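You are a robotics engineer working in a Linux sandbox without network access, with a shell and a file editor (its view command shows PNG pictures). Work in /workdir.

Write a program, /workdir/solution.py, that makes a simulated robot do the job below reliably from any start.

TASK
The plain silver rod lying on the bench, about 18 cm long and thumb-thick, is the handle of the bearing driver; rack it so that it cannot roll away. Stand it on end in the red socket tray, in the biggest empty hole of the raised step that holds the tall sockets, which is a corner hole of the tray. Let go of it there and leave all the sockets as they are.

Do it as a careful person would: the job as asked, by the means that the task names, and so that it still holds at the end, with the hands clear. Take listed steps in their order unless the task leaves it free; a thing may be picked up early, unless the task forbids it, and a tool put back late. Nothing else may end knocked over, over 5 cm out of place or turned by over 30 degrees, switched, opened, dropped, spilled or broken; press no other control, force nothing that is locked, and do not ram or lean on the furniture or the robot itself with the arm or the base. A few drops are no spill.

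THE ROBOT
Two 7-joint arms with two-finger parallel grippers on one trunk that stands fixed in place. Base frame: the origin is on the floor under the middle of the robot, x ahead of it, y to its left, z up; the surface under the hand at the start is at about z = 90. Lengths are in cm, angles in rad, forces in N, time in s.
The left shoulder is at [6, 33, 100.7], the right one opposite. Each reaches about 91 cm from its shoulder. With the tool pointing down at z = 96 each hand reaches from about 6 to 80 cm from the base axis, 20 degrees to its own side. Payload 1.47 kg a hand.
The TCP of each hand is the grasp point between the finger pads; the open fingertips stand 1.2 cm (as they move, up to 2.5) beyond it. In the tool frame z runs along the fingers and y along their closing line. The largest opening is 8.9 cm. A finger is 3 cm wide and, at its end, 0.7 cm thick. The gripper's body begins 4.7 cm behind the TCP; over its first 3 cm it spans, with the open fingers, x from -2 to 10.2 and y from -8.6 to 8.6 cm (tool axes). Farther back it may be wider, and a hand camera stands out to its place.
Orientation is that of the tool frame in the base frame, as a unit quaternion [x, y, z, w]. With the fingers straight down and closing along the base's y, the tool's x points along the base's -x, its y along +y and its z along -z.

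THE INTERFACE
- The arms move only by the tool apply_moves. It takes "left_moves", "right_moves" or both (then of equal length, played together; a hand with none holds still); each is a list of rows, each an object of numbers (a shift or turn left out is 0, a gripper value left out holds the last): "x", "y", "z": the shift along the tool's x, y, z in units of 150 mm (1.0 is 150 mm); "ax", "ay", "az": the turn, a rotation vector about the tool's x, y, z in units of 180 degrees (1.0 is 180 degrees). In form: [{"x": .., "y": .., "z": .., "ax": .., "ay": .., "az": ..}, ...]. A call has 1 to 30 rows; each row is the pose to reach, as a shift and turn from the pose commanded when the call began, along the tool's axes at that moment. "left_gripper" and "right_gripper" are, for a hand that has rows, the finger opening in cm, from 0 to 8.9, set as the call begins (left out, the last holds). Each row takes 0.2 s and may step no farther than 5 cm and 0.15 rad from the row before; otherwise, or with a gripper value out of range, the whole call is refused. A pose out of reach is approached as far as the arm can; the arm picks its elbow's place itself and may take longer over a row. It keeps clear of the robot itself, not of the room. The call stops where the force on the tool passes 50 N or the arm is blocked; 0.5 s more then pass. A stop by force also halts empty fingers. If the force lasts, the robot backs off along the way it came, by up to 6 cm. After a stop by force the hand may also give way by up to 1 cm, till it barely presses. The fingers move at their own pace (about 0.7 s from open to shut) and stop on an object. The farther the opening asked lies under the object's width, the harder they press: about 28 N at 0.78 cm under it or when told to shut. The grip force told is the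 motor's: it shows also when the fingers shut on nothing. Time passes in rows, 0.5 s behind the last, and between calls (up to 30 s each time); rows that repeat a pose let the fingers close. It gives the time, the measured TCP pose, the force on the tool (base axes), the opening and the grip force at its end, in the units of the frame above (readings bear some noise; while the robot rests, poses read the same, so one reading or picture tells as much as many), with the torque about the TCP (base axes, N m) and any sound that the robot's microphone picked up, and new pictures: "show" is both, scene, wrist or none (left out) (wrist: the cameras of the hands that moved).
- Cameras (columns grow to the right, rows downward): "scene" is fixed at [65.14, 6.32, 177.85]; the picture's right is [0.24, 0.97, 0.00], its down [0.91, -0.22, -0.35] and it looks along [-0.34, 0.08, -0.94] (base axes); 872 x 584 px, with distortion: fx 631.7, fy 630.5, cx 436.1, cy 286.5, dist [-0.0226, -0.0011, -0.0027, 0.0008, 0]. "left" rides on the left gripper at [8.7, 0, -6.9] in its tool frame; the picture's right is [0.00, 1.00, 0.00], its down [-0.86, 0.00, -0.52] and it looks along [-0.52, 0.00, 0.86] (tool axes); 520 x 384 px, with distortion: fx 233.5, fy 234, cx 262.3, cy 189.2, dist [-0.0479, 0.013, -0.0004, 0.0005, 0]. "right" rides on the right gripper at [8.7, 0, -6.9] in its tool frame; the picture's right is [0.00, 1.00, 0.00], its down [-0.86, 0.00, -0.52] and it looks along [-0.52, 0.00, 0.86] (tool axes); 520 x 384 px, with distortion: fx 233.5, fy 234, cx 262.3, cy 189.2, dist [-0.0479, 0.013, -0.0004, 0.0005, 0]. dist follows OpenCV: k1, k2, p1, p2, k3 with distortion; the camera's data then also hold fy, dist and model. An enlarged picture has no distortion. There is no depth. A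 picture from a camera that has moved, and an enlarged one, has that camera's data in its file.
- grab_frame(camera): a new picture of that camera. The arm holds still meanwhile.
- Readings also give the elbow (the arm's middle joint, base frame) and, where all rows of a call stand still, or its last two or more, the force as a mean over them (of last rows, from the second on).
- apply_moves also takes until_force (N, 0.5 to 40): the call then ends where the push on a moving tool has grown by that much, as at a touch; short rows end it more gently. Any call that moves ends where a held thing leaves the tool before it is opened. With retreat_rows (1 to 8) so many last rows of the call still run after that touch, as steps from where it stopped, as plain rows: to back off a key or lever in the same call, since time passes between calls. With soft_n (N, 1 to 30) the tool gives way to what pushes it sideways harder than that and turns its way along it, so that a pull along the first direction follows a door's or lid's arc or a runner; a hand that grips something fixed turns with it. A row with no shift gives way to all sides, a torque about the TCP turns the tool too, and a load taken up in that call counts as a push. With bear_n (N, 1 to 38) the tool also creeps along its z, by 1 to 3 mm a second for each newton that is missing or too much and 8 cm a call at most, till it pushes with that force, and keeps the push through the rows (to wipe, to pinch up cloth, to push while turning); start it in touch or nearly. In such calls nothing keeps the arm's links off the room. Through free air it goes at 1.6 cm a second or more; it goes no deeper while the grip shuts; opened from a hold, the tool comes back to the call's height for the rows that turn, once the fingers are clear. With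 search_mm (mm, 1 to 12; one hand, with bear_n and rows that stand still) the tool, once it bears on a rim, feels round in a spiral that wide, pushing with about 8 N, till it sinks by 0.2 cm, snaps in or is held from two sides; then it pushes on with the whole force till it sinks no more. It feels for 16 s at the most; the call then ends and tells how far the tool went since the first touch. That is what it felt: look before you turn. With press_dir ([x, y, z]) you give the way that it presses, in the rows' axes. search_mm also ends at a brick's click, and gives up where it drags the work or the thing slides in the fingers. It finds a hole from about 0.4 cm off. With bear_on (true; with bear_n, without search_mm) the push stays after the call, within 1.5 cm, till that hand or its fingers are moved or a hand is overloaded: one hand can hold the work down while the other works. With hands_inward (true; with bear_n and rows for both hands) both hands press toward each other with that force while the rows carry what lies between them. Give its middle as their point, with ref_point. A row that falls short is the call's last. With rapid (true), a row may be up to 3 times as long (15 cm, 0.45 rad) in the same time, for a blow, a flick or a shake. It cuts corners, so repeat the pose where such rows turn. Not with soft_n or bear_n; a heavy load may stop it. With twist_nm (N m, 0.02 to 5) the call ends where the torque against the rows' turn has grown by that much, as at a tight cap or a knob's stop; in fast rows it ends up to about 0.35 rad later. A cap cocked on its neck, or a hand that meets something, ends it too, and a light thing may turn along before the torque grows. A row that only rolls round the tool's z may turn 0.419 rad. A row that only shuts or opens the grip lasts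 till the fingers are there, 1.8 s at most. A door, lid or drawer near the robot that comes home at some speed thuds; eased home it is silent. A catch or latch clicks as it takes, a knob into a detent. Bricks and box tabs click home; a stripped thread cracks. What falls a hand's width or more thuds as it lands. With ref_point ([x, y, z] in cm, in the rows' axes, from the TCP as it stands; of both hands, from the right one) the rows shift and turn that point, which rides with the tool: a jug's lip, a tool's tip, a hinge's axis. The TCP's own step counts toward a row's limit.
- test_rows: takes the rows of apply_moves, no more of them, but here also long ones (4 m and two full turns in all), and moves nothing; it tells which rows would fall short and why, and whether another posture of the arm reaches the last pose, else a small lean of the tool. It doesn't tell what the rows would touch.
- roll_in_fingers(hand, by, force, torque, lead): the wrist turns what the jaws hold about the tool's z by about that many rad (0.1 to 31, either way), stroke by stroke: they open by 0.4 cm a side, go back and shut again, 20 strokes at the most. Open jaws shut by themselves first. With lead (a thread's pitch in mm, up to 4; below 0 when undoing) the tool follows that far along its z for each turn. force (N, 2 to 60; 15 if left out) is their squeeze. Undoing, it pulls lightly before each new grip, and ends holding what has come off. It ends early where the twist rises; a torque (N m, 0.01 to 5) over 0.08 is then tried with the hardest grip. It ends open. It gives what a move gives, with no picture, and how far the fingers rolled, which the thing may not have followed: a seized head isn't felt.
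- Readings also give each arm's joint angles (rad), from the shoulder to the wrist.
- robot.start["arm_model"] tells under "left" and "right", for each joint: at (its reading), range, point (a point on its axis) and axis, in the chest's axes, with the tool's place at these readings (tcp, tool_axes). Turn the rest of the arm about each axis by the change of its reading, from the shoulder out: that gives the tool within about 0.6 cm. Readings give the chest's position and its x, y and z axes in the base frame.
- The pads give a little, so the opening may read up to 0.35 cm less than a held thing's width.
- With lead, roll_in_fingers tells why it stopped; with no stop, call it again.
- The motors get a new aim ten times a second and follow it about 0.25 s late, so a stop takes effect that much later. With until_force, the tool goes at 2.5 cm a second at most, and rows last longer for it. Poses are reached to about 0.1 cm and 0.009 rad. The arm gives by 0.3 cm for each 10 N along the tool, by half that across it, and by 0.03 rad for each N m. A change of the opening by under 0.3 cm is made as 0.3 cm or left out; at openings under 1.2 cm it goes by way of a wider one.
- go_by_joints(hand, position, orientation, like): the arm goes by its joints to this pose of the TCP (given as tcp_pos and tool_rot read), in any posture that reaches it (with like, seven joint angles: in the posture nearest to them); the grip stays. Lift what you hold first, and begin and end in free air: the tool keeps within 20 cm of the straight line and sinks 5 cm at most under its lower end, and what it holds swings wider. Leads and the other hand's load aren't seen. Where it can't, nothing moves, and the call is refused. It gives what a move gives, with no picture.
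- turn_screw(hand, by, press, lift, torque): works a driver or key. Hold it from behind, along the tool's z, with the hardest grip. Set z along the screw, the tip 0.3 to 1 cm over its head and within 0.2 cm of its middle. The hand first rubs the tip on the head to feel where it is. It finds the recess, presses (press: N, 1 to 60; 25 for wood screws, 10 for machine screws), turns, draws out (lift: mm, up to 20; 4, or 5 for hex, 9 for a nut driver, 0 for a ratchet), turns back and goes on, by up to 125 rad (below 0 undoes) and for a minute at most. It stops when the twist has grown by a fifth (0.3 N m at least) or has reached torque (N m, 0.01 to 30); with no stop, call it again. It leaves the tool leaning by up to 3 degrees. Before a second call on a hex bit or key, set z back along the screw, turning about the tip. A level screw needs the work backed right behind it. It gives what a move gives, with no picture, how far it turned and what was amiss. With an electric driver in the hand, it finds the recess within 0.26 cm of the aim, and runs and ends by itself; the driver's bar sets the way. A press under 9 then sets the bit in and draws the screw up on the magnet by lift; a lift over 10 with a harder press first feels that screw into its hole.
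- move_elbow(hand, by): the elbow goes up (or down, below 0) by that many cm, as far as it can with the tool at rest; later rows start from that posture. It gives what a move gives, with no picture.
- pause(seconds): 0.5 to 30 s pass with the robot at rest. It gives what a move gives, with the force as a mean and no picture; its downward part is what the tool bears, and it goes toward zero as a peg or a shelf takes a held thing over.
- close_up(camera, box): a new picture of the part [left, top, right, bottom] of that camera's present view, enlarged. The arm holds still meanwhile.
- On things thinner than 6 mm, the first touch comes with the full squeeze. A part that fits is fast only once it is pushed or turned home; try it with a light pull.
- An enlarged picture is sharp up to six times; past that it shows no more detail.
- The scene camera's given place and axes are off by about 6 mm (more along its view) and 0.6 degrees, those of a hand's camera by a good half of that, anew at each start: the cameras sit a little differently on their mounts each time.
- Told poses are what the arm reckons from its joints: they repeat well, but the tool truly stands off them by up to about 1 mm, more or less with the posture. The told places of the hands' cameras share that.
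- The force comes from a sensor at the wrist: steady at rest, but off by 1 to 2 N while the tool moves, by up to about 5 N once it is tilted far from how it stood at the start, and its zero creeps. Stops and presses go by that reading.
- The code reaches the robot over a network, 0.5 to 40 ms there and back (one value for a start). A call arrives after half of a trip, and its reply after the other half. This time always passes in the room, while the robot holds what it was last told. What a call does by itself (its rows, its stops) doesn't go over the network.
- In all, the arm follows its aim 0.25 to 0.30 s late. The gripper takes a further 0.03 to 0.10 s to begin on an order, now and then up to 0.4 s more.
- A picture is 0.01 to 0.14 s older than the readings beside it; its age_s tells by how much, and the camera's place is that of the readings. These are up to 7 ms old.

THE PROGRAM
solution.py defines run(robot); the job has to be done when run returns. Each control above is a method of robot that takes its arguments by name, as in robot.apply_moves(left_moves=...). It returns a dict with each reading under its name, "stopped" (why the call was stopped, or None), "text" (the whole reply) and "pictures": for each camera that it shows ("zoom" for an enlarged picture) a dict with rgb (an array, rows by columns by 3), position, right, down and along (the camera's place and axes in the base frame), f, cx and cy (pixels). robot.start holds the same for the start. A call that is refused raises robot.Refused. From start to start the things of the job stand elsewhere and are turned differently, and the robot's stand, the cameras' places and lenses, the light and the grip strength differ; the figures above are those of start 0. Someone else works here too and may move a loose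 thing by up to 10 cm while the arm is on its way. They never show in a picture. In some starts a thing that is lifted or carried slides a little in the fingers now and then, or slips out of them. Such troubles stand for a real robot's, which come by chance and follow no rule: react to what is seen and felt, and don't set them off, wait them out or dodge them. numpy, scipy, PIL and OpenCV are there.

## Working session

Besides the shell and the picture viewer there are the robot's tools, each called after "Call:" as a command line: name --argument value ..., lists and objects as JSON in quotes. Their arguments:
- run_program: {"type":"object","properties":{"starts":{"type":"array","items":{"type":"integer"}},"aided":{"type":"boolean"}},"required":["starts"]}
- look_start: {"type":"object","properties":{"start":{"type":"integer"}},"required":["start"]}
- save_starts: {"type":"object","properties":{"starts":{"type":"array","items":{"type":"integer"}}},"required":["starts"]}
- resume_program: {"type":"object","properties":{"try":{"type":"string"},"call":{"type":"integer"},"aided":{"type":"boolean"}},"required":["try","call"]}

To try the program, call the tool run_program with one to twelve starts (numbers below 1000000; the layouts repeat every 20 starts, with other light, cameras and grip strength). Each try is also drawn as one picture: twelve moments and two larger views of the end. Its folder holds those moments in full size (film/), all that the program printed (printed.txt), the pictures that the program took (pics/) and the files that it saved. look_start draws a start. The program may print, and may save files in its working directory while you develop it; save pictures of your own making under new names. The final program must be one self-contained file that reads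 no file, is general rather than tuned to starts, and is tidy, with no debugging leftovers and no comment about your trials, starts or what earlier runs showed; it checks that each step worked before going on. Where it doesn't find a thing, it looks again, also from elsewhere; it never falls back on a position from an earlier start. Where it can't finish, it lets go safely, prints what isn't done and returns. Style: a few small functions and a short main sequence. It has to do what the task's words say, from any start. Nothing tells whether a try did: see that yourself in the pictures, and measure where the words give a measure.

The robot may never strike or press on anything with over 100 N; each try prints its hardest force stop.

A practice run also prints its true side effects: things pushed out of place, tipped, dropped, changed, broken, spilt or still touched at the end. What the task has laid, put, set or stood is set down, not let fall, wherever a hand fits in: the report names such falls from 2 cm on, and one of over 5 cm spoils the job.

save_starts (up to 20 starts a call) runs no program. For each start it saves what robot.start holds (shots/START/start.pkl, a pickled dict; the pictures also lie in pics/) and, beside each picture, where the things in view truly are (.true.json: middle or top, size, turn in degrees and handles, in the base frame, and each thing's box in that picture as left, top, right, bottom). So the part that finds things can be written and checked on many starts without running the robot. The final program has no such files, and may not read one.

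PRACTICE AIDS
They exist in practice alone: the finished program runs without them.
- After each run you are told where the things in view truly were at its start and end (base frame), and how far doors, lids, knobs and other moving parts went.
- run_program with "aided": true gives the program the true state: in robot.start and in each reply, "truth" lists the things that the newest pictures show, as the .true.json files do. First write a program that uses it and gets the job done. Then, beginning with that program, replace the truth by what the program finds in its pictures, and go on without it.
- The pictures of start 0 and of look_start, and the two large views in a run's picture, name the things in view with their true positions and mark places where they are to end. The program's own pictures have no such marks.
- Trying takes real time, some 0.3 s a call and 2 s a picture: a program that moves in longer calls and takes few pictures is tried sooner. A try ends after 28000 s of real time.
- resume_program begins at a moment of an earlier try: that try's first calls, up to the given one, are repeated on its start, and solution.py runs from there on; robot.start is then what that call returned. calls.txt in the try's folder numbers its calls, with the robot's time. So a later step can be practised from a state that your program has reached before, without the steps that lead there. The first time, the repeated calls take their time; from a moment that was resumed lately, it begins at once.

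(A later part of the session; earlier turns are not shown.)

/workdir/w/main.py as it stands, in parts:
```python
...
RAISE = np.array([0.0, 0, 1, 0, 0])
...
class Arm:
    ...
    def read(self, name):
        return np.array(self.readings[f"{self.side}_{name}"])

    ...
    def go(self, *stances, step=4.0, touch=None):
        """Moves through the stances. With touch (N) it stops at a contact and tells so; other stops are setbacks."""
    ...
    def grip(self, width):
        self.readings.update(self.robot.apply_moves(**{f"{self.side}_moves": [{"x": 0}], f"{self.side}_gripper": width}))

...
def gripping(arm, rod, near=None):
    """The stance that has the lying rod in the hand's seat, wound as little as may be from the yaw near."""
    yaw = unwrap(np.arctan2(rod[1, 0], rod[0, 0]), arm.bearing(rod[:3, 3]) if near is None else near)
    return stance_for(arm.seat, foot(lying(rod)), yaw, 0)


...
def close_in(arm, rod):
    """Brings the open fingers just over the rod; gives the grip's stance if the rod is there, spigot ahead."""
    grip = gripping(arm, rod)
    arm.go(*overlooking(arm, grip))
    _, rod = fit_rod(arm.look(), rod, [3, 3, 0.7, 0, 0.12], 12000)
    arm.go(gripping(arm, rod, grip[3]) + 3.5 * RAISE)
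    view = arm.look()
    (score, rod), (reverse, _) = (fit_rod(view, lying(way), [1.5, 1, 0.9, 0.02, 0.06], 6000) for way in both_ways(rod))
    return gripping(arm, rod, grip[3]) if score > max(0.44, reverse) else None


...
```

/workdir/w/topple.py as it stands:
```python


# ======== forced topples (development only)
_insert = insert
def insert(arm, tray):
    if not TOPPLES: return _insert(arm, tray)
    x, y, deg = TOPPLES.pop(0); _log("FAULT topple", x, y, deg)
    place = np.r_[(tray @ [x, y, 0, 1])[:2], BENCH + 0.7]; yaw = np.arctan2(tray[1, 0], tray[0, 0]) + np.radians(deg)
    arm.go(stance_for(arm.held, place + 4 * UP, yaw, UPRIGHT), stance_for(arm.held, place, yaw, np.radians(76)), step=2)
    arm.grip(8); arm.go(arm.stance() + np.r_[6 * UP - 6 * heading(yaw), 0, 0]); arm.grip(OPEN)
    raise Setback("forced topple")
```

```bash
cd /workdir && cut -c1-220 runs/024_start106/log.txt
```

```text
   0.0 #1 grab_frame {'camera': 'scene'} ([73.7, -4.3, 91.2], 60.0, 15)
   0.0        search [(1585.28, [77.0, 33.0]), (1571.5, [73.0, 1.0]), (984.35, [73.0, 8.0])]
   0.0        fit_tray 0.56 [77.72 32.7  91.8 ] yaw -105.1 rise -0.6 moved [-0.23  0.43 -2.  ]
   0.0        fit_tray 0.87 [72.26  1.   94.75] yaw 74.5 rise -0.6 moved [0.15 0.4  0.95]
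   0.0        fit_tray 0.52 [73.33  4.79 93.39] yaw 74.3 rise 0.6 moved [-2.88 -0.85 -0.41]
   0.0 #2 grab_frame {'camera': 'scene'} ([73.7, -4.3, 91.2], 60.0, 15)
   0.0        search [(0.41, [73.0, -6.0]), (0.28, [69.0, -12.0]), (0.18, [51.0, -56.0])]
   0.0 #3 close_up {'camera': 'scene', 'box': [287, 391, 524, 584]} ([73.7, -4.3, 91.2], 60.0, 15)
   0.0        fit_rod 0.52 [73.6  -5.71 91.49] yaw 61.0 rise 0.0 moved [ 0.34 -0.61  0.3 ]
   0.0        fit_rod 0.40 [73.57 -5.8  91.33] yaw -123.1 rise 0.0 moved [-0.25  0.63  0.14]
   0.0 #4 test right right hand would fall short: row 3, 4, 5, 6, 7, 8 (row 3: the arm is stretched; short by 6.7 cm and 0.175 rad; another posture of the arm reaches the 
   0.0 #5 test left left hand would fall short: row 4, 5, 6, 7, 8, 9 (row 4: the arm is stretched; short by 12.6 cm and 0.122 rad; another posture of the arm reaches the 
   0.0 #6 test right right hand would fall short: row 3, 4, 5, 6, 7, 8, 9, 10 (row 3: the arm is stretched; short by 2.5 cm and 0.07 rad; another posture of the arm reache
   0.0 #7 test left left hand would fall short: row 4, 5, 6, 7, 8, 9 (row 4: the arm is stretched; short by 11.8 cm and 0.122 rad; another posture of the arm reaches the 
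   0.0 #8 test right right hand would fall short: row 5, 6, 7 (row 5: the arm is stretched; short by 3.0 cm and 0.209 rad; another posture of the arm reaches the last pose
   0.0 #9 test left left hand would fall short: row 4, 5, 6, 7, 8, 9 (row 4: the arm is stretched; short by 10.7 cm and 0.122 rad; another posture of the arm reaches the 
   0.0 #10 test right every row is in reach
  70.5 #11 right 17 {} [73.94, -4.71, 100.54] F [-0.1, -0.2, -0.6] w 5.48 0.1  [73.7, -4.3, 91.2] 
  70.5 #12 grab_frame {'camera': 'right'} ([73.7, -4.3, 91.2], 60.0, 15)
  70.5        fit_rod 0.47 [74.39 -4.28 91.64] yaw 59.4 rise 0.0 moved [1.64 0.   0.45]
  72.4 #13 right 3 {} [74.93, -3.49, 96.52] F [-0.2, -0.3, 0.2] w 5.51 0.1  [73.7, -4.3, 91.2] 
  72.4 #14 grab_frame {'camera': 'right'} ([73.7, -4.3, 91.2], 60.0, 15)
  72.4        fit_rod 0.61 [73.95 -4.01 90.29] yaw 59.4 rise 0.5 moved [ 0.01  0.51 -0.9 ]
  72.4        fit_rod 0.42 [74.46 -4.1  90.77] yaw -122.2 rise 1.1 moved [-0.19 -0.03 -0.42]
  74.3 #15 right 8 {'until_force': 6} [74.73, -3.38, 95.4] F [-0.6, -1.3, 0.6] w 5.51 0.5 stopped in row 6 (right hand): the force on the tool changed by as muc [73.7, -4.3, 91.2] 
  75.1 #16 right 1 {'right_gripper': 5.5} [74.72, -3.37, 95.4] F [-0.4, -1.4, 0.7] w 5.48 0.1  [73.7, -4.3, 91.2] 
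  80.0 #17 right 18 {} [32.03, -44.94, 119.91] F [-0.1, 0.0, -0.1] w 5.51 0.1  [73.7, -4.3, 91.2] 
  80.0 #18 grab_frame {'camera': 'scene'} ([73.7, -4.3, 91.2], 60.0, 15)
  80.0        search [(0.41, [73.0, -6.0]), (0.28, [69.0, -12.0]), (0.18, [51.0, -56.0])]
  80.0 #19 close_up {'camera': 'scene', 'box': [287, 391, 524, 584]} ([73.7, -4.3, 91.2], 60.0, 15)
  80.0        fit_rod 0.50 [73.61 -5.72 91.5 ] yaw 60.9 rise 0.0 moved [ 0.34 -0.62  0.31]
  80.0        fit_rod 0.41 [73.55 -5.8  91.26] yaw -123.3 rise 0.0 moved [-0.24  0.62  0.07]
  80.0 #20 test right every row is in reach
  86.8 #21 right 16 {} [70.69, -11.2, 100.89] F [-0.3, -0.3, -0.3] w 5.51 0.0  [73.7, -4.3, 91.2] 
  86.8 #22 grab_frame {'camera': 'right'} ([73.7, -4.3, 91.2], 60.0, 15)
  86.8        fit_rod 0.51 [74.43 -3.98 91.04] yaw 62.4 rise -19.0 moved [ 1.91  0.11 -1.96]
  86.8        fit_rod 0.45 [73.57 -5.42 91.17] yaw -124.7 rise -16.5 moved [-0.24 -0.17 -1.83]
  89.2 #23 right 3 {} [71.65, -9.28, 97.83] F [-0.5, -0.1, -0.4] w 5.48 0.0  [73.7, -4.3, 91.2] 
  91.7 #24 right 10 {'until_force': 6} [71.65, -9.29, 93.0] F [-0.2, -0.1, -0.3] w 5.48 0.0  [73.7, -4.3, 91.2] 
  92.8 #25 right 1 {'right_gripper': 0} [71.63, -9.25, 93.1] F [-1.0, 0.6, 1.4] w 2.31 27.5  [74.1, -4.5, 91.2] 
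  99.2 #27 right 24 {'until_force': 10} [66.55, -18.92, 93.86] F [-0.1, 0.1, -2.1] w 2.31 28.1  [69.1, -14.2, 91.9] 
 100.5 #28 right 4 {'until_force': 10} [66.52, -19.24, 93.09] F [-0.7, -0.6, 1.2] w 2.31 27.6  [69.0, -14.5, 91.2] 
 100.5 PRINT Setback: something is under the fingers.
 102.5 #29 right 1 {'right_gripper': 5.5} [66.51, -19.23, 92.86] F [-0.3, -0.1, -0.2] w 5.48 0.1  [69.0, -14.5, 91.2] 
 106.4 #30 right 17 {} [32.05, -45.13, 120.06] F [-0.3, 0.2, -0.1] w 5.48 0.0  [69.0, -14.5, 91.2] 
 106.4 #31 grab_frame {'camera': 'scene'} ([69.0, -14.5, 91.2], 62.0, 15)
 106.4        search [(1596.76, [77.0, 33.0]), (1577.09, [72.0, 1.0]), (984.85, [73.0, 8.0])]
 106.4        fit_tray 0.57 [77.71 32.71 91.8 ] yaw -105.1 rise -0.6 moved [-0.23  0.42 -2.  ]
 106.4        fit_tray 0.87 [72.25  1.03 94.52] yaw 74.5 rise -0.5 moved [0.17 0.11 0.72]
 106.4        fit_tray 0.52 [73.33  4.77 93.51] yaw 74.4 rise 0.6 moved [-2.9  -0.86 -0.29]
 106.4 #32 grab_frame {'camera': 'scene'} ([69.0, -14.5, 91.2], 62.0, 15)
 106.4        search [(0.49, [68.0, -16.0]), (0.24, [65.0, -22.0]), (0.18, [51.0, -56.0])]
 106.4 #33 close_up {'camera': 'scene', 'box': [204, 354, 439, 556]} ([69.0, -14.5, 91.2], 62.0, 15)
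 106.4        fit_rod 0.51 [ 68.88 -15.82  91.57] yaw 63.1 rise 0.0 moved [ 0.54 -0.64  0.38]
 106.4        fit_rod 0.39 [ 68.92 -15.55  92.75] yaw -122.1 rise 0.0 moved [-0.79  0.53  1.56]
 106.4 #34 test right right hand would fall short: row 5, 6, 7 (row 5: the arm is stretched; short by 2.6 cm and 0.175 rad; another posture of the arm reaches the last pose
 106.4 #35 test left left hand would fall short: row 4, 5, 6, 7, 8, 9 (row 4: the arm is stretched; short by 14.8 cm and 0.14 rad; another posture of the arm reaches the l
 106.4 #36 test right right hand would fall short: row 5 (row 5: the arm is stretched; short by 0.8 cm and 0.052 rad; another posture of the arm reaches the last pose)
 106.4 #37 test left left hand would fall short: row 4, 5, 6, 7, 8, 9 (row 4: the arm is stretched; short by 14.6 cm and 0.14 rad; another posture of the arm reaches the l
 106.4 #38 test right every row is in reach
 117.1 #39 right 16 {} [69.28, -14.85, 100.7] F [-0.5, -0.2, -0.7] w 5.48 0.0  [69.0, -14.5, 91.2] 
 117.1 #40 grab_frame {'camera': 'right'} ([69.0, -14.5, 91.2], 62.0, 15)
 117.1        fit_rod 0.53 [ 69.5  -14.45  90.73] yaw 59.8 rise 0.0 moved [ 1.5   0.07 -0.46]
 118.9 #41 right 3 {} [69.97, -13.57, 96.53] F [-0.2, -0.2, -0.3] w 5.48 0.1  [69.0, -14.5, 91.2] 
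 118.9 #42 grab_frame {'camera': 'right'} ([69.0, -14.5, 91.2], 62.0, 15)
 118.9        fit_rod 0.67 [ 69.18 -14.36  90.7 ] yaw 61.9 rise -0.4 moved [-0.08  0.33 -0.49]
 118.9        fit_rod 0.48 [ 69.2  -14.34  91.24] yaw -118.6 rise 1.1 moved [ 0.06 -0.32  0.05]
 121.3 #43 right 8 {'until_force': 6} [69.66, -13.41, 92.94] F [-0.5, -0.4, 0.2] w 5.48 0.2  [69.0, -14.5, 91.2] 
 122.5 #44 right 1 {'right_gripper': 0} [69.64, -13.4, 92.97] F [-0.1, 0.0, -0.4] w 2.31 28.0  [69.1, -14.5, 91.2] 
 122.5 #45 grab_frame {'camera': 'right'} ([69.1, -14.5, 91.2], 62.0, 16)
 122.5        fit_rod 0.61 [ 69.19 -14.37  90.64] yaw 61.5 rise 0.8 moved [-0.07 -0.07 -0.58]
 123.7 #47 grab_frame {'camera': 'right'} ([69.1, -14.5, 91.2], 62.0, 16)
 123.7        fit_rod 0.57 [ 69.17 -14.33  90.46] yaw 61.4 rise 2.9 moved [ 0.03  0.04 -0.17]
 123.7        follow 0.44 0.57 0.40 0.37 0.38 0.35 held [-1.25 -0.03 -2.41] -2.1 foot [ 64.77 -22.39  90.  ] rise 2.9
 127.8 #48 right 16 {} [54.54, -9.07, 98.85] F [-0.1, -0.2, -2.3] w 2.31 28.0  [53.8, -9.4, 96.8] 
 128.9 #50 grab_frame {'camera': 'right'} ([53.8, -9.5, 96.8], 27.0, 20)
 128.9        fit_rod 0.55 [54.01 -9.36 96.24] yaw 26.8 rise 13.2 moved [-0.06  0.03  0.1 ]
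 128.9        follow 0.31 0.53 0.34 0.38 0.39 0.39 held [-1.31  0.   -2.31] -3.9 foot [ 46.01 -13.41  94.14] rise 13.2
 130.9 #51 right 4 {} [55.2, -8.67, 96.86] F [-0.2, -0.1, -2.3] w 2.31 28.3  [54.2, -9.2, 95.0] 
 134.4 #53 right 13 {'until_force': 6} [55.3, -8.7, 92.94] F [-0.4, -0.2, -1.3] w 2.31 27.4 stopped in row 6 (right hand): the force on the tool changed by as muc [54.3, -9.2, 91.2] 
 134.4 PRINT Setback: the rod cannot be stood up from this grip.
 135.6 #54 right 1 {'right_gripper': 5.5} [55.21, -8.69, 92.94] F [-0.1, 0.0, -0.2] w 5.48 0.2  [54.3, -9.2, 91.2] 
 139.1 #55 right 15 {} [31.92, -44.93, 119.94] F [0.1, 0.2, -0.3] w 5.48 0.0  [54.3, -9.2, 91.2] 
 139.1 #56 grab_frame {'camera': 'scene'} ([54.3, -9.2, 91.2], 27.0, 15)
 139.1        search [(1598.24, [77.0, 33.0]), (1578.6, [72.0, 1.0]), (986.21, [73.0, 8.0])]
 139.1        fit_tray 0.57 [77.7  32.71 91.8 ] yaw -105.1 rise -0.6 moved [-0.23  0.41 -2.  ]
 139.1        fit_tray 0.87 [72.26  0.99 94.78] yaw 74.5 rise -0.6 moved [0.13 0.1  0.98]
 139.1        fit_tray 0.52 [73.34  4.76 93.57] yaw 74.4 rise 0.6 moved [-2.91 -0.87 -0.23]
 139.1 #57 grab_frame {'camera': 'scene'} ([54.3, -9.2, 91.2], 27.0, 15)
 139.1        search [(0.5, [53.0, -10.0]), (0.2, [47.0, -14.0]), (0.19, [61.0, -7.0])]
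 139.1 #58 close_up {'camera': 'scene', 'box': [289, 225, 460, 448]} ([54.3, -9.2, 91.2], 27.0, 15)
 139.1        fit_rod 0.58 [ 53.8  -10.45  91.15] yaw 26.8 rise 0.0 moved [ 0.59 -0.26 -0.04]
 139.1        fit_rod 0.36 [ 54.21 -10.79  92.61] yaw -155.7 rise 0.0 moved [-0.8   0.76  1.42]
 139.1 #59 test right every row is in reach
 148.1 #60 right 13 {} [54.71, -9.91, 101.05] F [-0.2, 0.4, -0.3] w 5.48 0.0  [54.3, -9.2, 91.2] 
 148.1 #61 grab_frame {'camera': 'right'} ([54.3, -9.2, 91.2], 27.0, 15)
 148.1        fit_rod 0.63 [54.43 -9.15 90.72] yaw 26.6 rise 0.0 moved [ 1.14  0.88 -0.47]
 149.7 #62 right 3 {} [55.3, -8.75, 96.54] F [-0.9, 0.2, 0.2] w 5.48 0.0  [54.3, -9.2, 91.2] 
 149.7 #63 grab_frame {'camera': 'right'} ([54.3, -9.2, 91.2], 27.0, 15)
 149.7        fit_rod 0.68 [54.17 -9.26 90.62] yaw 26.7 rise -0.5 moved [-0.28  0.01 -0.57]
 149.7        fit_rod 0.39 [55.58 -8.61 90.31] yaw -155.7 rise -0.6 moved [-1.27  0.03 -0.88]
 152.1 #64 right 8 {'until_force': 6} [55.02, -8.73, 92.83] F [-0.4, 0.1, 0.1] w 5.48 0.2  [54.3, -9.2, 91.2] 
 153.2 #65 right 1 {'right_gripper': 0} [55.05, -8.81, 92.82] F [0.1, 0.4, 0.9] w 2.31 27.7  [54.3, -9.2, 91.2] 
 153.2 #66 grab_frame {'camera': 'right'} ([54.3, -9.2, 91.2], 27.0, 15)
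 153.2        fit_rod 0.61 [54.23 -9.22 90.82] yaw 26.7 rise 0.2 moved [ 0.08  0.01 -0.25]
 154.5 #68 grab_frame {'camera': 'right'} ([54.3, -9.2, 91.2], 27.0, 15)
 154.5        fit_rod 0.62 [54.23 -9.23 90.87] yaw 26.7 rise 0.3 moved [ 0.02 -0.01  0.06]
 154.5        follow 0.40 0.62 0.34 0.34 0.31 0.37 held [-0.37 -0.   -2.11] 15.3 foot [ 46.02 -13.36  90.83] rise 0.3
 156.9 #69 right 7 {} [54.38, -9.06, 98.29] F [-0.3, 0.0, -2.2] w 2.31 28.3  [54.0, -9.3, 96.5] 
 161.0 #70 right 17 {} [65.98, -13.0, 104.95] F [0.4, 0.0, -2.4] w 2.31 27.9  [67.5, -12.2, 104.1] 
 162.0 #72 grab_frame {'camera': 'right'} ([67.4, -12.2, 104.0], 42.0, 90)
 162.0        fit_rod 0.51 [ 67.62 -12.06 103.99] yaw 15.5 rise 88.3 moved [0.01 0.02 0.05]
 162.0        follow 0.28 0.52 0.37 0.35 0.38 0.39 held [-0.38  0.02 -2.06] 13.8 foot [ 67.35 -12.13  94.79] rise 88.3
 162.0        fit_tray 0.78 [73.1   2.41 93.83] yaw 74.4 rise 1.1 moved [ 1.59 -0.44  0.03]
 162.0        fit_tray 0.78 [73.1   2.4  93.84] yaw 74.4 rise 1.1 moved [ 1.59 -0.44  0.04]
 172.7 #73 right 17 {'until_force': 4} [71.47, 1.42, 104.91] F [0.1, -0.1, -2.4] w 2.31 27.3  [73.0, 2.2, 104.1] 
 173.7 #75 grab_frame {'camera': 'right'} ([73.0, 2.2, 104.1], -154.0, 91)
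 173.7        fit_rod 0.51 [ 73.27   2.34 104.06] yaw -126.2 rise 89.3 moved [-0.   -0.01 -0.11]
 173.7        follow 0.34 0.50 0.39 0.36 0.53 0.49 held [-0.35  0.01 -2.17] 14.5 foot [73.34  2.44 94.86] rise 89.3
 173.7        fit_tray 0.54 [73.09  2.55 93.71] yaw 74.4 rise 1.3 moved [ 0.14  0.05 -0.13]
 177.5 #76 right 15 {'until_force': 5} [71.37, 1.59, 100.38] F [0.6, 0.7, -0.9] w 2.31 27.6 stopped in row 13 (right hand): the force on the tool changed by as mu [72.9, 2.4, 99.6] 
 178.5 #78 grab_frame {'camera': 'right'} ([72.9, 2.4, 99.6], -120.0, 90)
 178.5        fit_rod 0.57 [73.24  2.56 99.52] yaw -89.3 rise 89.5 moved [ 0.01 -0.03 -0.1 ]
 178.5        follow 0.38 0.57 0.44 0.42 0.47 0.47 held [-0.32 -0.02 -2.26] 14.3 foot [73.24  2.64 90.32] rise 89.5
 179.9 #79 right 1 {'right_gripper': 5.5} [71.36, 1.59, 100.38] F [0.1, 0.2, -0.5] w 5.48 0.2  [72.9, 2.4, 99.6] 
 181.5 #80 right 5 {} [63.36, -2.6, 104.43] F [0.5, 0.1, -0.7] w 5.48 0.0  [72.9, 2.4, 99.6] 
 181.5 #81 grab_frame {'camera': 'right'} ([72.9, 2.4, 99.6], 12.0, 90)
 181.5        fit_rod 0.59 [73.78  2.87 99.65] yaw -149.8 rise 85.7 moved [ 0.12  0.03 -0.62]
 181.5 PRINT Done: the rod stands in the corner hole of the red tray.
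 182.4 #82 right 1 {'right_gripper': 5.5} [63.4, -2.56, 104.46] F [0.3, 0.2, -0.6] w 5.48 0.1  [72.9, 2.4, 99.6] 
 187.5 #83 right 16 {} [31.94, -45.2, 119.64] F [-0.6, -0.2, -0.2] w 5.48 0.1  [72.9, 2.4, 99.6] 
```

View /workdir/runs/024_start106/film.png

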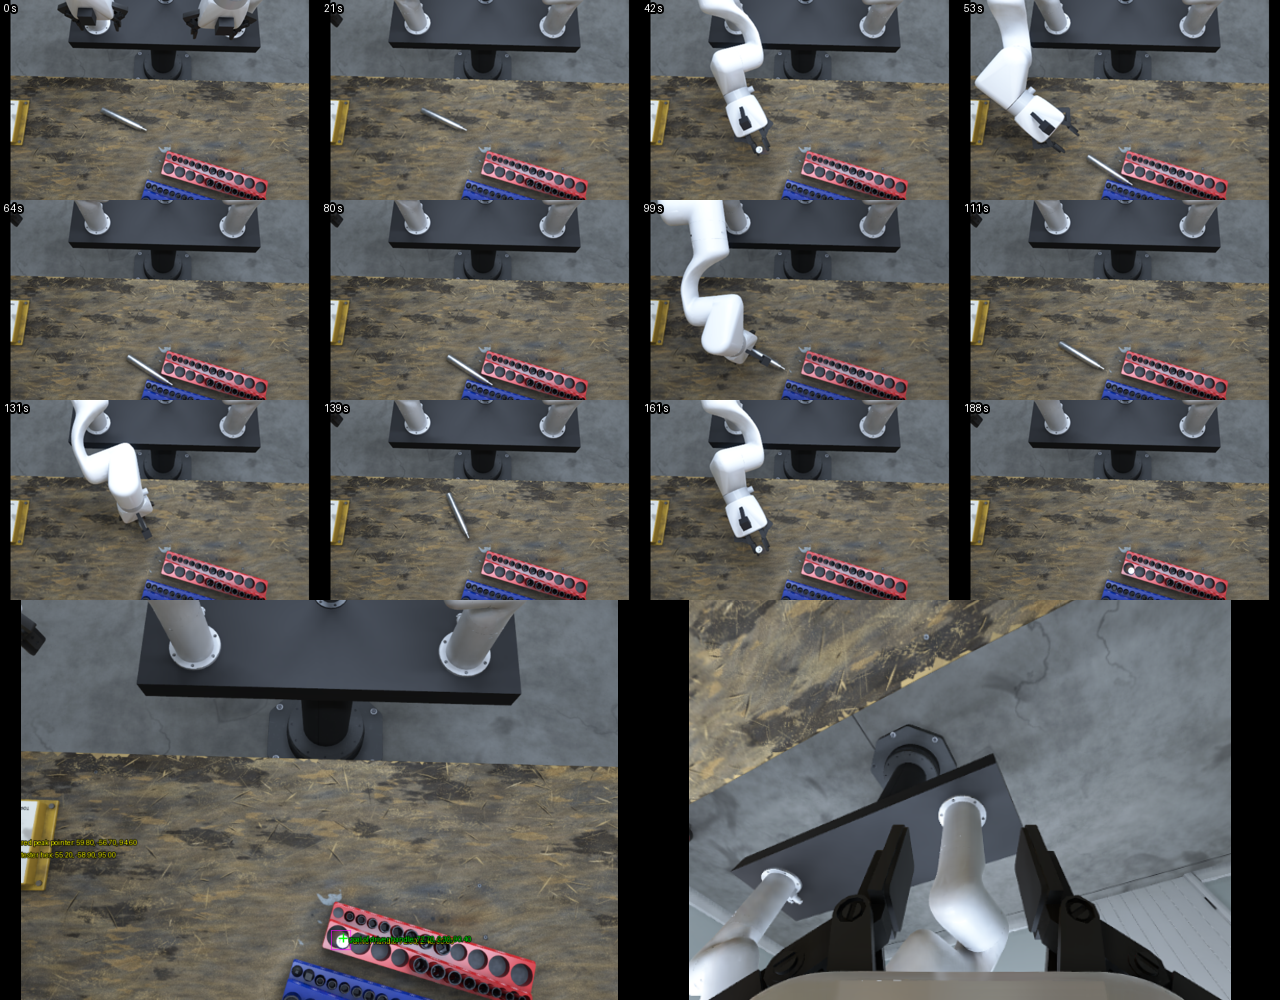

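Call:
resume_program --try "021_start105" --call 45 --aided true

```text
start 105: the program ran to its end; ended at 213 s after 87 calls; force stops 0; side effects: none; picture: runs/025_start105/film.png
truly, at the start (base frame, cm): driver handle middle [45.1, -4.5, 91.2], turned -87.0 degrees; red tray back row 1 hole top [67.7, 12.3, 90.4], turned -105.0 degrees; short socket middle [64.3, 14.4, 91.7], turned -111.0 degrees; short socket middle [64.9, 16.4, 91.7], turned -131.0 degrees; short socket middle [65.4, 18.4, 91.7], turned -107.0 degrees; short socket middle [66.0, 20.5, 91.7], turned -139.0 degrees; short socket middle [66.8, 22.6, 91.8], turned -35.0 degrees; short socket middle [67.5, 25.0, 91.8], turned -109.0 degrees; short socket middle [68.3, 27.6, 91.8], turned -105.0 degrees; short socket middle [69.1, 30.4, 91.8], turned -103.0 degrees; small drive adapter middle [73.7, 5.5, 91.7], turned -64.0 degrees; deep socket middle [71.9, 25.8, 93.5], turned -85.0 degrees; socket tray middle [70.4, 28.2, 91.9], turned -105.0 degrees; large drive adapter middle [74.3, 7.6, 92.2], turned -62.0 degrees; red peak pointer middle [54.8, -46.7, 94.6], turned to 0.0 degrees (shut 0.0, open 62.0)
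truly, at the end (base frame, cm): driver handle middle [67.6, 12.4, 99.6], turned 9.0 degrees; red tray back row 1 hole top [67.7, 12.3, 90.4], turned -105.0 degrees; tester hex middle [50.3, -48.8, 95.0], turned to 0.0 degrees (shut 0.0, open 60.0); red peak pointer middle [54.8, -46.7, 94.6], turned to 0.0 degrees (shut 0.0, open 62.0)
truly, parts that move: red peak pointer turns from 0 (shut) to 62 (open) degrees: 0 at the start, 0 to 0 on the way, 0 at the end; tester hex turns from 0 (shut) to 60 (open) degrees: 0 at the start, 0 to 0 on the way, 0 at the end
Setback: something is under the fingers.
Setback: the rod sits badly in the fingers.
Done: the rod stands in the corner hole of the red tray.
```

Call:
resume_program --try "023_start108" --call 35 --aided true

```text
start 108: the program ran to its end; ended at 155 s after 65 calls; force stops 0; side effects: none; picture: runs/026_start108/film.png
truly, at the start (base frame, cm): driver handle middle [36.0, 3.7, 91.2], turned 4.0 degrees; red tray back row 1 hole top [62.7, 7.3, 90.4], turned -105.0 degrees; short socket middle [63.3, 22.6, 91.8], turned -105.0 degrees; short socket middle [62.5, 20.0, 91.8], turned -109.0 degrees; short socket middle [64.1, 25.4, 91.8], turned -103.0 degrees; short socket middle [61.8, 17.6, 91.8], turned -35.0 degrees; short socket middle [61.0, 15.5, 91.7], turned -139.0 degrees; short socket middle [60.4, 13.4, 91.7], turned -107.0 degrees; socket tray middle [65.4, 23.2, 91.9], turned -105.0 degrees; deep socket middle [66.9, 20.8, 93.5], turned -85.0 degrees; deep socket middle [67.8, 23.5, 93.5], turned -113.0 degrees; deep socket middle [68.6, 26.2, 93.5], turned -83.0 degrees; short socket middle [59.9, 11.4, 91.7], turned -131.0 degrees; deep socket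 middle [69.4, 28.6, 93.5], turned 65.0 degrees; short socket middle [59.3, 9.4, 91.7], turned -111.0 degrees; deep socket middle [70.2, 30.8, 93.5], turned 25.0 degrees
truly, at the end (base frame, cm): driver handle middle [62.5, 7.3, 99.6], turned -17.0 degrees; red tray back row 1 hole top [62.7, 7.3, 90.4], turned -105.0 degrees; tester hex middle [45.3, -53.8, 95.0], turned to 0.0 degrees (shut 0.0, open 60.0); red peak pointer middle [49.8, -51.7, 94.6], turned to 0.0 degrees (shut 0.0, open 62.0)
truly, parts that move: tester hex turns from 0 (shut) to 60 (open) degrees: 0 at the start, 0 to 0 on the way, 0 at the end; red peak pointer turns from 0 (shut) to 62 (open) degrees: 0 at the start, 0 to 0 on the way, 0 at the end
Setback: something is under the fingers.
Done: the rod stands in the corner hole of the red tray.
```

```bash
cd /workdir && grep -v "fit_tray\|test \|search" runs/025_start105/log.txt | cut -c1-200 | head -64; echo; grep -v "fit_tray\|test \|search" runs/026_start108/log.txt | cut -c1-200 | head -30
```

```text
   0.0 #1 grab_frame {'camera': 'scene'} ([68.4, 6.3, 91.9], 51.0, 60)
   0.0 #2 grab_frame {'camera': 'scene'} ([68.4, 6.3, 91.9], 51.0, 60)
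   0.0 #3 close_up {'camera': 'scene', 'box': [333, 382, 496, 584]} ([68.4, 6.3, 91.9], 51.0, 60)
   0.0        fit_rod 0.52 [67.93  6.15 91.36] yaw 51.6 rise 0.0 moved [-0.48 -0.59  0.17]
   0.0        fit_rod 0.39 [68.25  6.07 93.19] yaw -135.6 rise 0.0 moved [0.33 0.89 2.  ]
  82.9 #9 left 16 {} [68.56, 6.98, 100.82] F [0.0, -0.1, -0.5] w 5.48 0.1  [68.4, 6.3, 91.9] 
  82.9 #10 grab_frame {'camera': 'left'} ([68.4, 6.3, 91.9], 51.0, 60)
  82.9        fit_rod 0.57 [68.9   6.38 91.12] yaw 49.7 rise 0.0 moved [ 0.78 -0.62 -0.07]
  84.7 #11 left 3 {} [69.55, 7.19, 96.52] F [0.2, 0.0, -0.4] w 5.48 0.0  [68.4, 6.3, 91.9] 
  84.7 #12 grab_frame {'camera': 'left'} ([68.4, 6.3, 91.9], 51.0, 60)
  84.7        fit_rod 0.53 [68.64  6.17 91.02] yaw 50.7 rise 1.1 moved [-0.33  0.06 -0.17]
  84.7        fit_rod 0.45 [69.11  6.58 90.6 ] yaw -132.6 rise -0.6 moved [-0.29  0.03 -0.59]
  86.3 #13 left 8 {'until_force': 6} [69.44, 7.05, 95.8] F [-0.5, 0.0, 0.6] w 5.52 0.5 stopped in row 5 (left hand): the force on the tool changed by as much [68.4, 6.3, 91.9] 
  87.1 #14 left 1 {'left_gripper': 5.5} [69.45, 7.05, 95.8] F [-0.4, 0.1, 0.4] w 5.52 0.3  [68.4, 6.3, 91.9] 
  91.1 #15 left 17 {} [31.77, 44.9, 119.87] F [0.3, -0.1, -0.4] w 5.48 0.1  [68.4, 6.3, 91.9] 
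  91.1 #16 grab_frame {'camera': 'scene'} ([68.4, 6.3, 91.9], 51.0, 60)
  91.1 #17 close_up {'camera': 'scene', 'box': [328, 382, 498, 584]} ([68.4, 6.3, 91.9], 51.0, 60)
  91.1        fit_rod 0.52 [67.97  6.11 91.5 ] yaw 52.3 rise 0.0 moved [-0.49 -0.44  0.31]
  91.1        fit_rod 0.40 [67.87  6.09 91.47] yaw -132.3 rise 0.0 moved [0.57 0.37 0.28]
  96.8 #19 left 16 {} [64.16, 1.52, 100.6] F [0.1, -0.1, 0.3] w 5.48 0.1  [68.4, 6.3, 91.9] 
  96.8 #20 grab_frame {'camera': 'left'} ([68.4, 6.3, 91.9], 51.0, 60)
  96.8        fit_rod 0.51 [69.25  6.53 91.17] yaw 52.9 rise -18.1 moved [ 1.11 -0.8  -1.83]
  96.8        fit_rod 0.44 [68.07  4.94 92.44] yaw -133.6 rise -20.0 moved [ 0.86  0.86 -0.56]
  98.8 #21 left 3 {} [65.63, 1.72, 98.0] F [0.1, 0.0, -0.2] w 5.48 0.1  [68.4, 6.3, 91.9] 
 101.5 #22 left 11 {'until_force': 6} [65.63, 1.8, 92.96] F [0.1, -0.2, -0.1] w 5.48 0.0  [68.4, 6.3, 91.9] 
 102.7 #23 left 1 {'left_gripper': 0} [65.6, 1.81, 93.01] F [-1.8, 0.8, 2.1] w 2.39 27.0  [68.7, 6.0, 91.9] 
 109.1 #25 left 24 {'until_force': 10} [58.95, -7.03, 93.83] F [-0.1, 0.2, -2.2] w 2.39 26.4  [62.1, -2.9, 92.7] 
 110.6 #26 left 5 {'until_force': 10} [58.42, -7.82, 93.01] F [-0.2, 0.2, -1.8] w 2.39 27.2  [61.6, -3.7, 91.9] 
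 110.6 PRINT Setback: something is under the fingers.
 111.8 #27 left 1 {'left_gripper': 5.5} [58.41, -7.83, 93.01] F [-0.2, 0.0, 0.1] w 5.48 0.1  [61.5, -3.7, 91.2] 
 116.1 #28 left 18 {} [31.89, 45.14, 119.75] F [-0.1, -0.1, 0.0] w 5.48 0.0  [61.5, -3.7, 91.2] 
 116.1 #29 grab_frame {'camera': 'scene'} ([61.5, -3.7, 91.2], 53.0, 76)
 116.1 #30 grab_frame {'camera': 'scene'} ([61.5, -3.7, 91.2], 53.0, 76)
 116.1 #31 close_up {'camera': 'scene', 'box': [281, 307, 447, 514]} ([61.5, -3.7, 91.2], 53.0, 76)
 116.1        fit_rod 0.47 [61.19 -3.95 90.97] yaw 55.1 rise 0.0 moved [ 0.55 -0.63 -0.22]
 116.1        fit_rod 0.43 [61.16 -3.88 91.73] yaw -130.0 rise 0.0 moved [-0.58  0.56  0.54]
 124.2 #34 left 17 {} [61.55, -3.28, 100.82] F [-0.1, 0.0, 0.2] w 5.48 0.1  [61.5, -3.7, 91.2] 
 124.2 #35 grab_frame {'camera': 'left'} ([61.5, -3.7, 91.2], 53.0, 76)
 124.2        fit_rod 0.60 [61.71 -3.77 90.79] yaw 52.6 rise 0.0 moved [ 0.44 -0.32 -0.4 ]
 125.8 #36 left 3 {} [62.26, -2.94, 96.44] F [0.0, -0.1, 0.1] w 5.48 0.0  [61.5, -3.7, 91.2] 
 125.8 #37 grab_frame {'camera': 'left'} ([61.5, -3.7, 91.2], 53.0, 76)
 125.8        fit_rod 0.64 [61.61 -3.9  90.64] yaw 52.9 rise -0.8 moved [-0.16  0.   -0.55]
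 125.8        fit_rod 0.46 [61.7  -3.75 90.35] yaw -125.9 rise -0.3 moved [-0.01 -0.02 -0.84]
 128.3 #38 left 8 {'until_force': 6} [62.27, -3.12, 92.93] F [0.3, 0.1, 0.0] w 5.48 0.1  [61.5, -3.7, 91.2] 
 129.4 #39 left 1 {'left_gripper': 0} [62.27, -3.12, 92.91] F [0.5, 0.3, -0.1] w 2.31 26.7  [61.8, -3.9, 91.2] 
 129.4 #40 grab_frame {'camera': 'left'} ([61.8, -3.9, 91.2], 53.0, 75)
 129.4        fit_rod 0.61 [61.88 -4.01 90.77] yaw 52.5 rise -0.1 moved [ 0.05 -0.22 -0.39]
 130.7 #42 grab_frame {'camera': 'left'} ([61.7, -3.9, 91.2], 53.0, 75)
 130.7        fit_rod 0.58 [61.85 -4.01 90.75] yaw 52.3 rise -0.3 moved [-0.01  0.03 -0.02]
 130.7        follow 0.39 0.60 0.38 0.38 0.40 0.41 held [-0.36 -0.19 -2.33] 14.6 foot [ 56.22 -11.29  90.8 ] rise -0.3
 136.1 #43 left 22 {} [49.11, 2.68, 98.58] F [-0.3, -0.3, -1.9] w 2.31 26.7  [48.7, 2.8, 96.6] 
 139.9 #44 left 16 {} [52.29, 7.28, 104.88] F [-0.1, 0.0, -2.5] w 2.31 27.3  [54.0, 6.6, 103.9] 
 140.9 #46 grab_frame {'camera': 'left'} ([54.0, 6.6, 103.9], -104.0, 90)
 140.9        fit_rod 0.48 [ 54.38   6.33 104.02] yaw -95.0 rise 89.5 moved [ 0.09  0.   -0.12]
 140.9        follow 0.27 0.48 0.32 0.32 0.31 0.42 held [-0.25 -0.19 -2.43] 14.7 foot [54.39  6.41 94.82] rise 89.5
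 145.6 #47 left 16 {'until_force': 4} [55.59, 8.57, 105.07] F [0.1, 0.2, -0.3] w 2.31 26.5 stopped in row 5 (left hand): the force on the tool changed by as much [57.0, 8.0, 99.2] 
 146.6 #49 grab_frame {'camera': 'left'} ([57.0, 8.0, 99.2], -18.0, 90)
 146.6        fit_rod 0.04 [ 57.55   7.65 104.06] yaw -170.6 rise 89.1 moved [-0.15 -0.04  0.12]
 146.6        follow 0.28 0.30 0.34 0.52 0.50 0.33 held [-4.88 -0.24 -3.01] 13.1 foot [56.85  7.86 90.38] rise 88.4
 148.8 #50 left 5 {} [53.66, 7.09, 109.59] F [0.0, 0.2, -2.4] w 2.31 26.9  [55.2, 6.5, 103.8] 
 149.8 #52 grab_frame {'camera': 'left'} ([55.2, 6.5, 103.8], 177.0, 90)
 149.8        fit_rod 0.55 [ 55.43   6.25 104.24] yaw 164.3 rise 88.5 moved [ 0.09  0.03 -0.11]
 149.8        follow 0.25 0.27 0.36 0.55 0.52 0.33 held [-4.77 -0.21 -3.1 ] 14.5 foot [55.67  6.19 95.05] rise 88.5
 151.4 #54 grab_frame {'camera': 'left'} ([55.2, 6.5, 103.8], 177.0, 90)

   0.0 #1 grab_frame {'camera': 'scene'} ([66.1, 3.5, 91.2], 73.0, 3)
   0.0 #2 grab_frame {'camera': 'scene'} ([66.1, 3.5, 91.2], 73.0, 3)
   0.0 #3 close_up {'camera': 'scene', 'box': [263, 384, 433, 566]} ([66.1, 3.5, 91.2], 73.0, 3)
   0.0        fit_rod 0.53 [67.68  3.5  90.79] yaw 75.3 rise 0.0 moved [ 1.65 -0.68 -0.4 ]
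   0.0        fit_rod 0.42 [67.75  3.76 92.72] yaw -104.0 rise 0.0 moved [-1.92  0.66  1.53]
   0.0 #4 close_up {'camera': 'scene', 'box': [770, 337, 870, 519]} ([66.1, 3.5, 91.2], 73.0, 3)
   0.0        fit_rod 0.23 [21.59 61.09 89.41] yaw 11.2 rise 0.0 moved [-2.48 -1.   -1.78]
   0.0        fit_rod 0.33 [22.51 61.36 89.2 ] yaw -168.5 rise 0.0 moved [ 1.52  0.92 -1.99]
  72.6 #13 right 18 {} [68.03, 4.5, 100.92] F [0.2, -0.4, 0.3] w 5.47 0.1  [66.1, 3.5, 91.2] 
  72.6 #14 grab_frame {'camera': 'right'} ([66.1, 3.5, 91.2], 73.0, 3)
  72.6        fit_rod 0.55 [65.95  3.78 90.49] yaw 73.5 rise 0.0 moved [-0.17  1.75 -0.7 ]
  74.3 #15 right 3 {} [66.23, 4.66, 96.51] F [-0.1, -0.1, 1.2] w 5.47 0.3  [66.1, 3.5, 91.2] 
  74.3 #16 grab_frame {'camera': 'right'} ([66.1, 3.5, 91.2], 73.0, 3)
  74.3        fit_rod 0.60 [65.94  3.57 90.52] yaw 72.9 rise -1.1 moved [-0.2  -0.05 -0.67]
  74.3        fit_rod 0.44 [66.1   3.35 91.15] yaw -109.9 rise 0.8 moved [ 0.37  0.27 -0.04]
  75.8 #17 right 8 {'until_force': 6} [66.24, 4.65, 96.49] F [0.2, 0.1, 1.1] w 5.47 0.6 stopped in row 3 (right hand): the force on the tool changed by as muc [66.1, 3.5, 91.2] 
  76.5 #18 right 1 {'right_gripper': 5.5} [66.24, 4.65, 96.5] F [0.2, 0.0, 0.9] w 5.47 0.1  [66.1, 3.5, 91.2] 
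  80.9 #19 right 19 {} [31.99, -44.95, 120.14] F [-0.1, 0.3, -0.3] w 5.47 0.1  [66.1, 3.5, 91.2] 
  80.9 #20 grab_frame {'camera': 'scene'} ([66.1, 3.5, 91.2], 73.0, 3)
  80.9 #21 close_up {'camera': 'scene', 'box': [263, 384, 433, 566]} ([66.1, 3.5, 91.2], 73.0, 3)
  80.9        fit_rod 0.53 [67.68  3.5  90.77] yaw 75.3 rise 0.0 moved [ 1.64 -0.68 -0.42]
  80.9        fit_rod 0.44 [66.7   3.87 91.62] yaw -105.1 rise 0.0 moved [-1.7  -0.37  0.43]
  80.9 #22 close_up {'camera': 'scene', 'box': [771, 332, 871, 513]} ([66.1, 3.5, 91.2], 73.0, 3)
  80.9        fit_rod 0.25 [21.57 61.08 89.41] yaw 11.4 rise 0.0 moved [-1.6  -1.   -1.78]
  80.9        fit_rod 0.31 [22.4  61.3  89.27] yaw -168.5 rise 0.0 moved [ 0.74  0.96 -1.92]
  87.8 #25 right 18 {} [66.13, -2.45, 100.58] F [-0.1, -0.3, 0.1] w 5.47 0.1  [66.1, 3.5, 91.2] 
  87.8 #26 grab_frame {'camera': 'right'} ([66.1, 3.5, 91.2], 73.0, 3)
  87.8        fit_rod 0.57 [66.24  3.75 90.99] yaw 74.8 rise -4.8 moved [-0.13  1.46 -2.01]
  87.8        fit_rod 0.46 [66.32  3.34 92.44] yaw -111.6 rise -6.4 moved [ 0.5  -1.27 -0.56]
  89.5 #27 right 3 {} [64.64, -2.0, 98.0] F [-0.1, 0.1, 0.0] w 5.47 0.0  [66.1, 3.5, 91.2] 
```

```bash
cd /workdir && python - <<'EOF'
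s=open('w/main.py').read()
s=s.replace("    arm.go(gripping(arm, rod, grip[3]) + 3.5 * RAISE)\n","    arm.go(gripping(arm, rod, grip[3]) + 3.5 * RAISE, step=0.95, touch=6)\n")
open('w/main.py','w').write(s)
EOF
(cat w/main.py w/devtail.py; echo 'TOPPLES = [(-13.7,0.8,-47),(-13.7,0.8,0),(-8,0.5,-47),(-9,8,-60)]'; cat w/topple.py) > solution.py; cat w/drops.py w/summ.py w/brief.sh
```

```text
import sys,glob,re,numpy as np
for f in sorted(sum([glob.glob(f'runs/{p}/log.txt') for p in sys.argv[1:]],[])):
    L=open(f).read().split('\n')
    for i,l in enumerate(L):
        if 'held thing' in l and '#' in l:
            tcp=re.search(r'\} (\[[^\]]*\])',l).group(1); row=re.search(r'row (\d+)',l).group(1); n=re.search(r'(left|right) (\d+)',l).group(2)
            nxt=[x for x in L[i:] if "grab_frame {'camera': 'scene'}" in x]
            m=re.search(r"\((\[.*\]), (.*), (.*)\)",nxt[0]) if nxt else None
            if m:
                p=np.array(eval(m.group(1))); t=np.array(eval(tcp))
                print(f.split('/')[1],'row',row,'of',n,'tcp',tcp,'rest',m.group(1),'yaw',m.group(2),'dist %.1f'%np.linalg.norm((p-t)[:2]))
import sys,glob,pickle,re,numpy as np
for f in sorted(sum([glob.glob(f'runs/{p}/data.pkl') for p in sys.argv[1:]],[])):
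    D=pickle.load(open(f,'rb')); out=[]
    for d in D:
        w=d['where']; F=d['fits']; S=[x[4] for x in F]; fmt=lambda L:'/'.join('%02d'%round(100*s) for s in L)
        if w[0]=='find_tray': out.append('\n   T%s '%d['cam'][0]+fmt(sorted(S)[::-1][:2]))
        elif d['call']=='close_up': out.append('R%s '%d['cam'][0]+fmt(sorted(S)[::-1]))
        elif w[1]=='close_in': out.append(('c'+d['cam'][0]+' ')*(len(S)==1)+fmt(S))
        elif w[1]=='follow_rod':
            s=w[2][:3]+' '+fmt([S[0],max(S[1:7])])
            if 'held' in d:
                sl=np.linalg.solve(d['seat'],d['held']); 
                if abs(sl[0,3])>.6 or abs(sl[2,0])>.04: s+='[%.1f %.0fd]'%(sl[0,3],np.degrees(np.arcsin(sl[2,0])))
            if S[7:]: s+=' t'+fmt(S[7:])
            out.append(s)
        elif w[1]=='release': out.append('END '+fmt(S))
    L=open(f.replace('data.pkl','log.txt')).read()
    print(f.split('/')[1],'regrips',L.count(': 3.6}'),' | '.join(out))
grep -vE "test |search|close_up|fit_rod|_gripper': 5.5" $1/log.txt | sed -E "s/stopped in row ([0-9]+) \((left|right) hand\): the (force on the tool changed|held thing left)[^[]*/STOP\1 \3 /; s/grab_frame \{'camera': '([a-z]+)'\}/\1/; s/\{'until_force': ([0-9]+)\}/uf\1/; s/ w [0-9.]+ [0-9.]+ / /; s/ +/ /g; s/'(left|right)_gripper'/g/" | cut -c1-170
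```

Call:
run_program --starts '[1,6,12]' --aided true

```text
start 1: the program ran to its end; ended at 409 s after 663 calls; force stops 0; side effects: none; picture: runs/027_start1/film.png
truly, at the start (base frame, cm): driver handle middle [53.0, 3.6, 91.2], turned 105.0 degrees; red tray back row 1 hole top [72.7, 2.3, 90.4], turned -105.0 degrees; short socket middle [70.4, 8.4, 91.7], turned -107.0 degrees; short socket middle [69.9, 6.4, 91.7], turned -131.0 degrees; short socket middle [71.0, 10.5, 91.7], turned -139.0 degrees; short socket middle [69.3, 4.4, 91.7], turned -111.0 degrees; short socket middle [71.8, 12.6, 91.8], turned -35.0 degrees; short socket middle [72.5, 15.0, 91.8], turned -109.0 degrees; short socket middle [73.3, 17.6, 91.8], turned -105.0 degrees
truly, at the end (base frame, cm): driver handle middle [77.0, 3.6, 91.2], turned 75.0 degrees; red tray back row 1 hole top [72.7, 2.3, 90.4], turned -105.0 degrees
truly, parts that move: tester hex turns from 0 (shut) to 60 (open) degrees: 0 at the start, 0 to 0 on the way, 0 at the end; red peak pointer turns from 0 (shut) to 62 (open) degrees: 0 at the start, 0 to 0 on the way, 0 at the end
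Setback: forced topple.
Setback: the rod is out of reach.
Setback: the rod cannot be stood up from this grip.
Setback: forced topple.
Setback: the rod is out of reach.
Setback: the rod is out of reach.
Setback: forced topple.
Setback: the rod is out of reach.
Setback: the rod is out of reach.
Setback: the rod is out of reach.
Setback: the rod is out of reach.
Setback: the rod is out of reach.
Setback: the rod is out of reach.
Setback: the rod is out of reach.
Setback: the rod is out of reach.
Setback: the rod is out of reach.
Setback: the rod is out of reach.
Setback: the rod is out of reach.
Setback: the rod is out of reach.
Setback: the rod is out of reach.
Not done: the rod has not been stood in the red tray.

start 6: the program ran to its end; ended at 452 s after 669 calls; force stops 0; side effects: none; picture: runs/027_start6/film.png
truly, at the start (base frame, cm): driver handle middle [56.1, -14.4, 91.2], turned 67.0 degrees; red tray back row 1 hole top [72.7, 2.3, 90.4], turned -105.0 degrees; short socket middle [69.3, 4.4, 91.7], turned -111.0 degrees; short socket middle [69.9, 6.4, 91.7], turned -131.0 degrees; short socket middle [70.4, 8.4, 91.7], turned -107.0 degrees; short socket middle [71.0, 10.5, 91.7], turned -139.0 degrees; short socket middle [71.8, 12.6, 91.8], turned -35.0 degrees; short socket middle [72.5, 15.0, 91.8], turned -109.0 degrees
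truly, at the end (base frame, cm): driver handle middle [76.5, 0.6, 92.1], turned 63.0 degrees; red tray back row 1 hole top [72.7, 2.3, 90.4], turned -105.0 degrees; tester hex middle [55.2, -58.9, 95.0], turned to 0.0 degrees (shut 0.0, open 60.0); red peak pointer middle [59.8, -56.7, 94.6], turned to 0.0 degrees (shut 0.0, open 62.0)
truly, parts that move: tester hex turns from 0 (shut) to 60 (open) degrees: 0 at the start, 0 to 0 on the way, 0 at the end; red peak pointer turns from 0 (shut) to 62 (open) degrees: 0 at the start, 0 to 0 on the way, 0 at the end
Setback: the rod is no longer where it was seen.
Setback: forced topple.
Setback: something is under the fingers.
Setback: forced topple.
Setback: the rod is out of reach.
Setback: the rod cannot be stood up from this grip.
Setback: forced topple.
Setback: the rod is out of reach.
Setback: the rod is out of reach.
Setback: the rod is out of reach.
Setback: the rod is out of reach.
Setback: the rod is out of reach.
Setback: the rod is out of reach.
Setback: the rod is out of reach.
Setback: the rod is out of reach.
Setback: the rod is out of reach.
Setback: the rod is out of reach.
Setback: the rod is out of reach.
Setback: the rod is out of reach.
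Setback: the rod is out of reach.
Not done: the rod has not been stood in the red tray.

start 12: the program ran to its end; ended at 429 s after 692 calls; force stops 0; side effects: none; picture: runs/027_start12/film.png
truly, at the start (base frame, cm): driver handle middle [41.9, 7.3, 91.2], turned 99.0 degrees; red tray back row 1 hole top [72.7, 7.3, 90.4], turned -105.0 degrees; short socket middle [71.0, 15.5, 91.7], turned -139.0 degrees; short socket middle [70.4, 13.4, 91.7], turned -107.0 degrees; short socket middle [71.8, 17.6, 91.8], turned -35.0 degrees; short socket middle [72.5, 20.0, 91.8], turned -109.0 degrees; short socket middle [69.9, 11.4, 91.7], turned -131.0 degrees; short socket middle [69.3, 9.4, 91.7], turned -111.0 degrees; short socket middle [73.3, 22.6, 91.8], turned -105.0 degrees; short socket middle [74.1, 25.4, 91.8], turned -103.0 degrees; socket tray middle [75.4, 23.2, 91.9], turned -105.0 degrees; deep socket middle [76.9, 20.8, 93.5], turned -85.0 degrees; deep socket middle [77.8, 23.5, 93.5], turned -113.0 degrees; deep socket middle [78.6, 26.2, 93.5], turned -83.0 degrees; deep socket middle [79.4, 28.6, 93.5], turned 65.0 degrees
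truly, at the end (base frame, cm): driver handle middle [77.0, 9.5, 91.2], turned 72.0 degrees; red tray back row 1 hole top [72.3, 7.4, 90.4], turned -106.0 degrees; tester hex middle [55.3, -53.8, 95.0], turned to 0.0 degrees (shut 0.0, open 60.0); red peak pointer middle [59.8, -51.7, 94.6], turned to 0.0 degrees (shut 0.0, open 62.0)
truly, parts that move: tester hex turns from 0 (shut) to 60 (open) degrees: 0 at the start, 0 to 0 on the way, 0 at the end; red peak pointer turns from 0 (shut) to 62 (open) degrees: 0 at the start, 0 to 0 on the way, 0 at the end
Setback: forced topple.
Setback: the rod is out of reach.
Setback: the rod cannot be stood up from this grip.
Setback: forced topple.
Setback: something is under the fingers.
Setback: the rod cannot be stood up from this grip.
Setback: forced topple.
Setback: the rod is out of reach.
Setback: the rod is out of reach.
Setback: the rod is out of reach.
Setback: the rod is out of reach.
Setback: the rod is out of reach.
Setback: the rod is out of reach.
Setback: the rod is out of reach.
Setback: the rod is out of reach.
Setback: the rod is out of reach.
Setback: the rod is out of reach.
Setback: the rod is out of reach.
Setback: the rod is out of reach.
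Setback: the rod is out of reach.
Not done: the rod has not been stood in the red tray.
```

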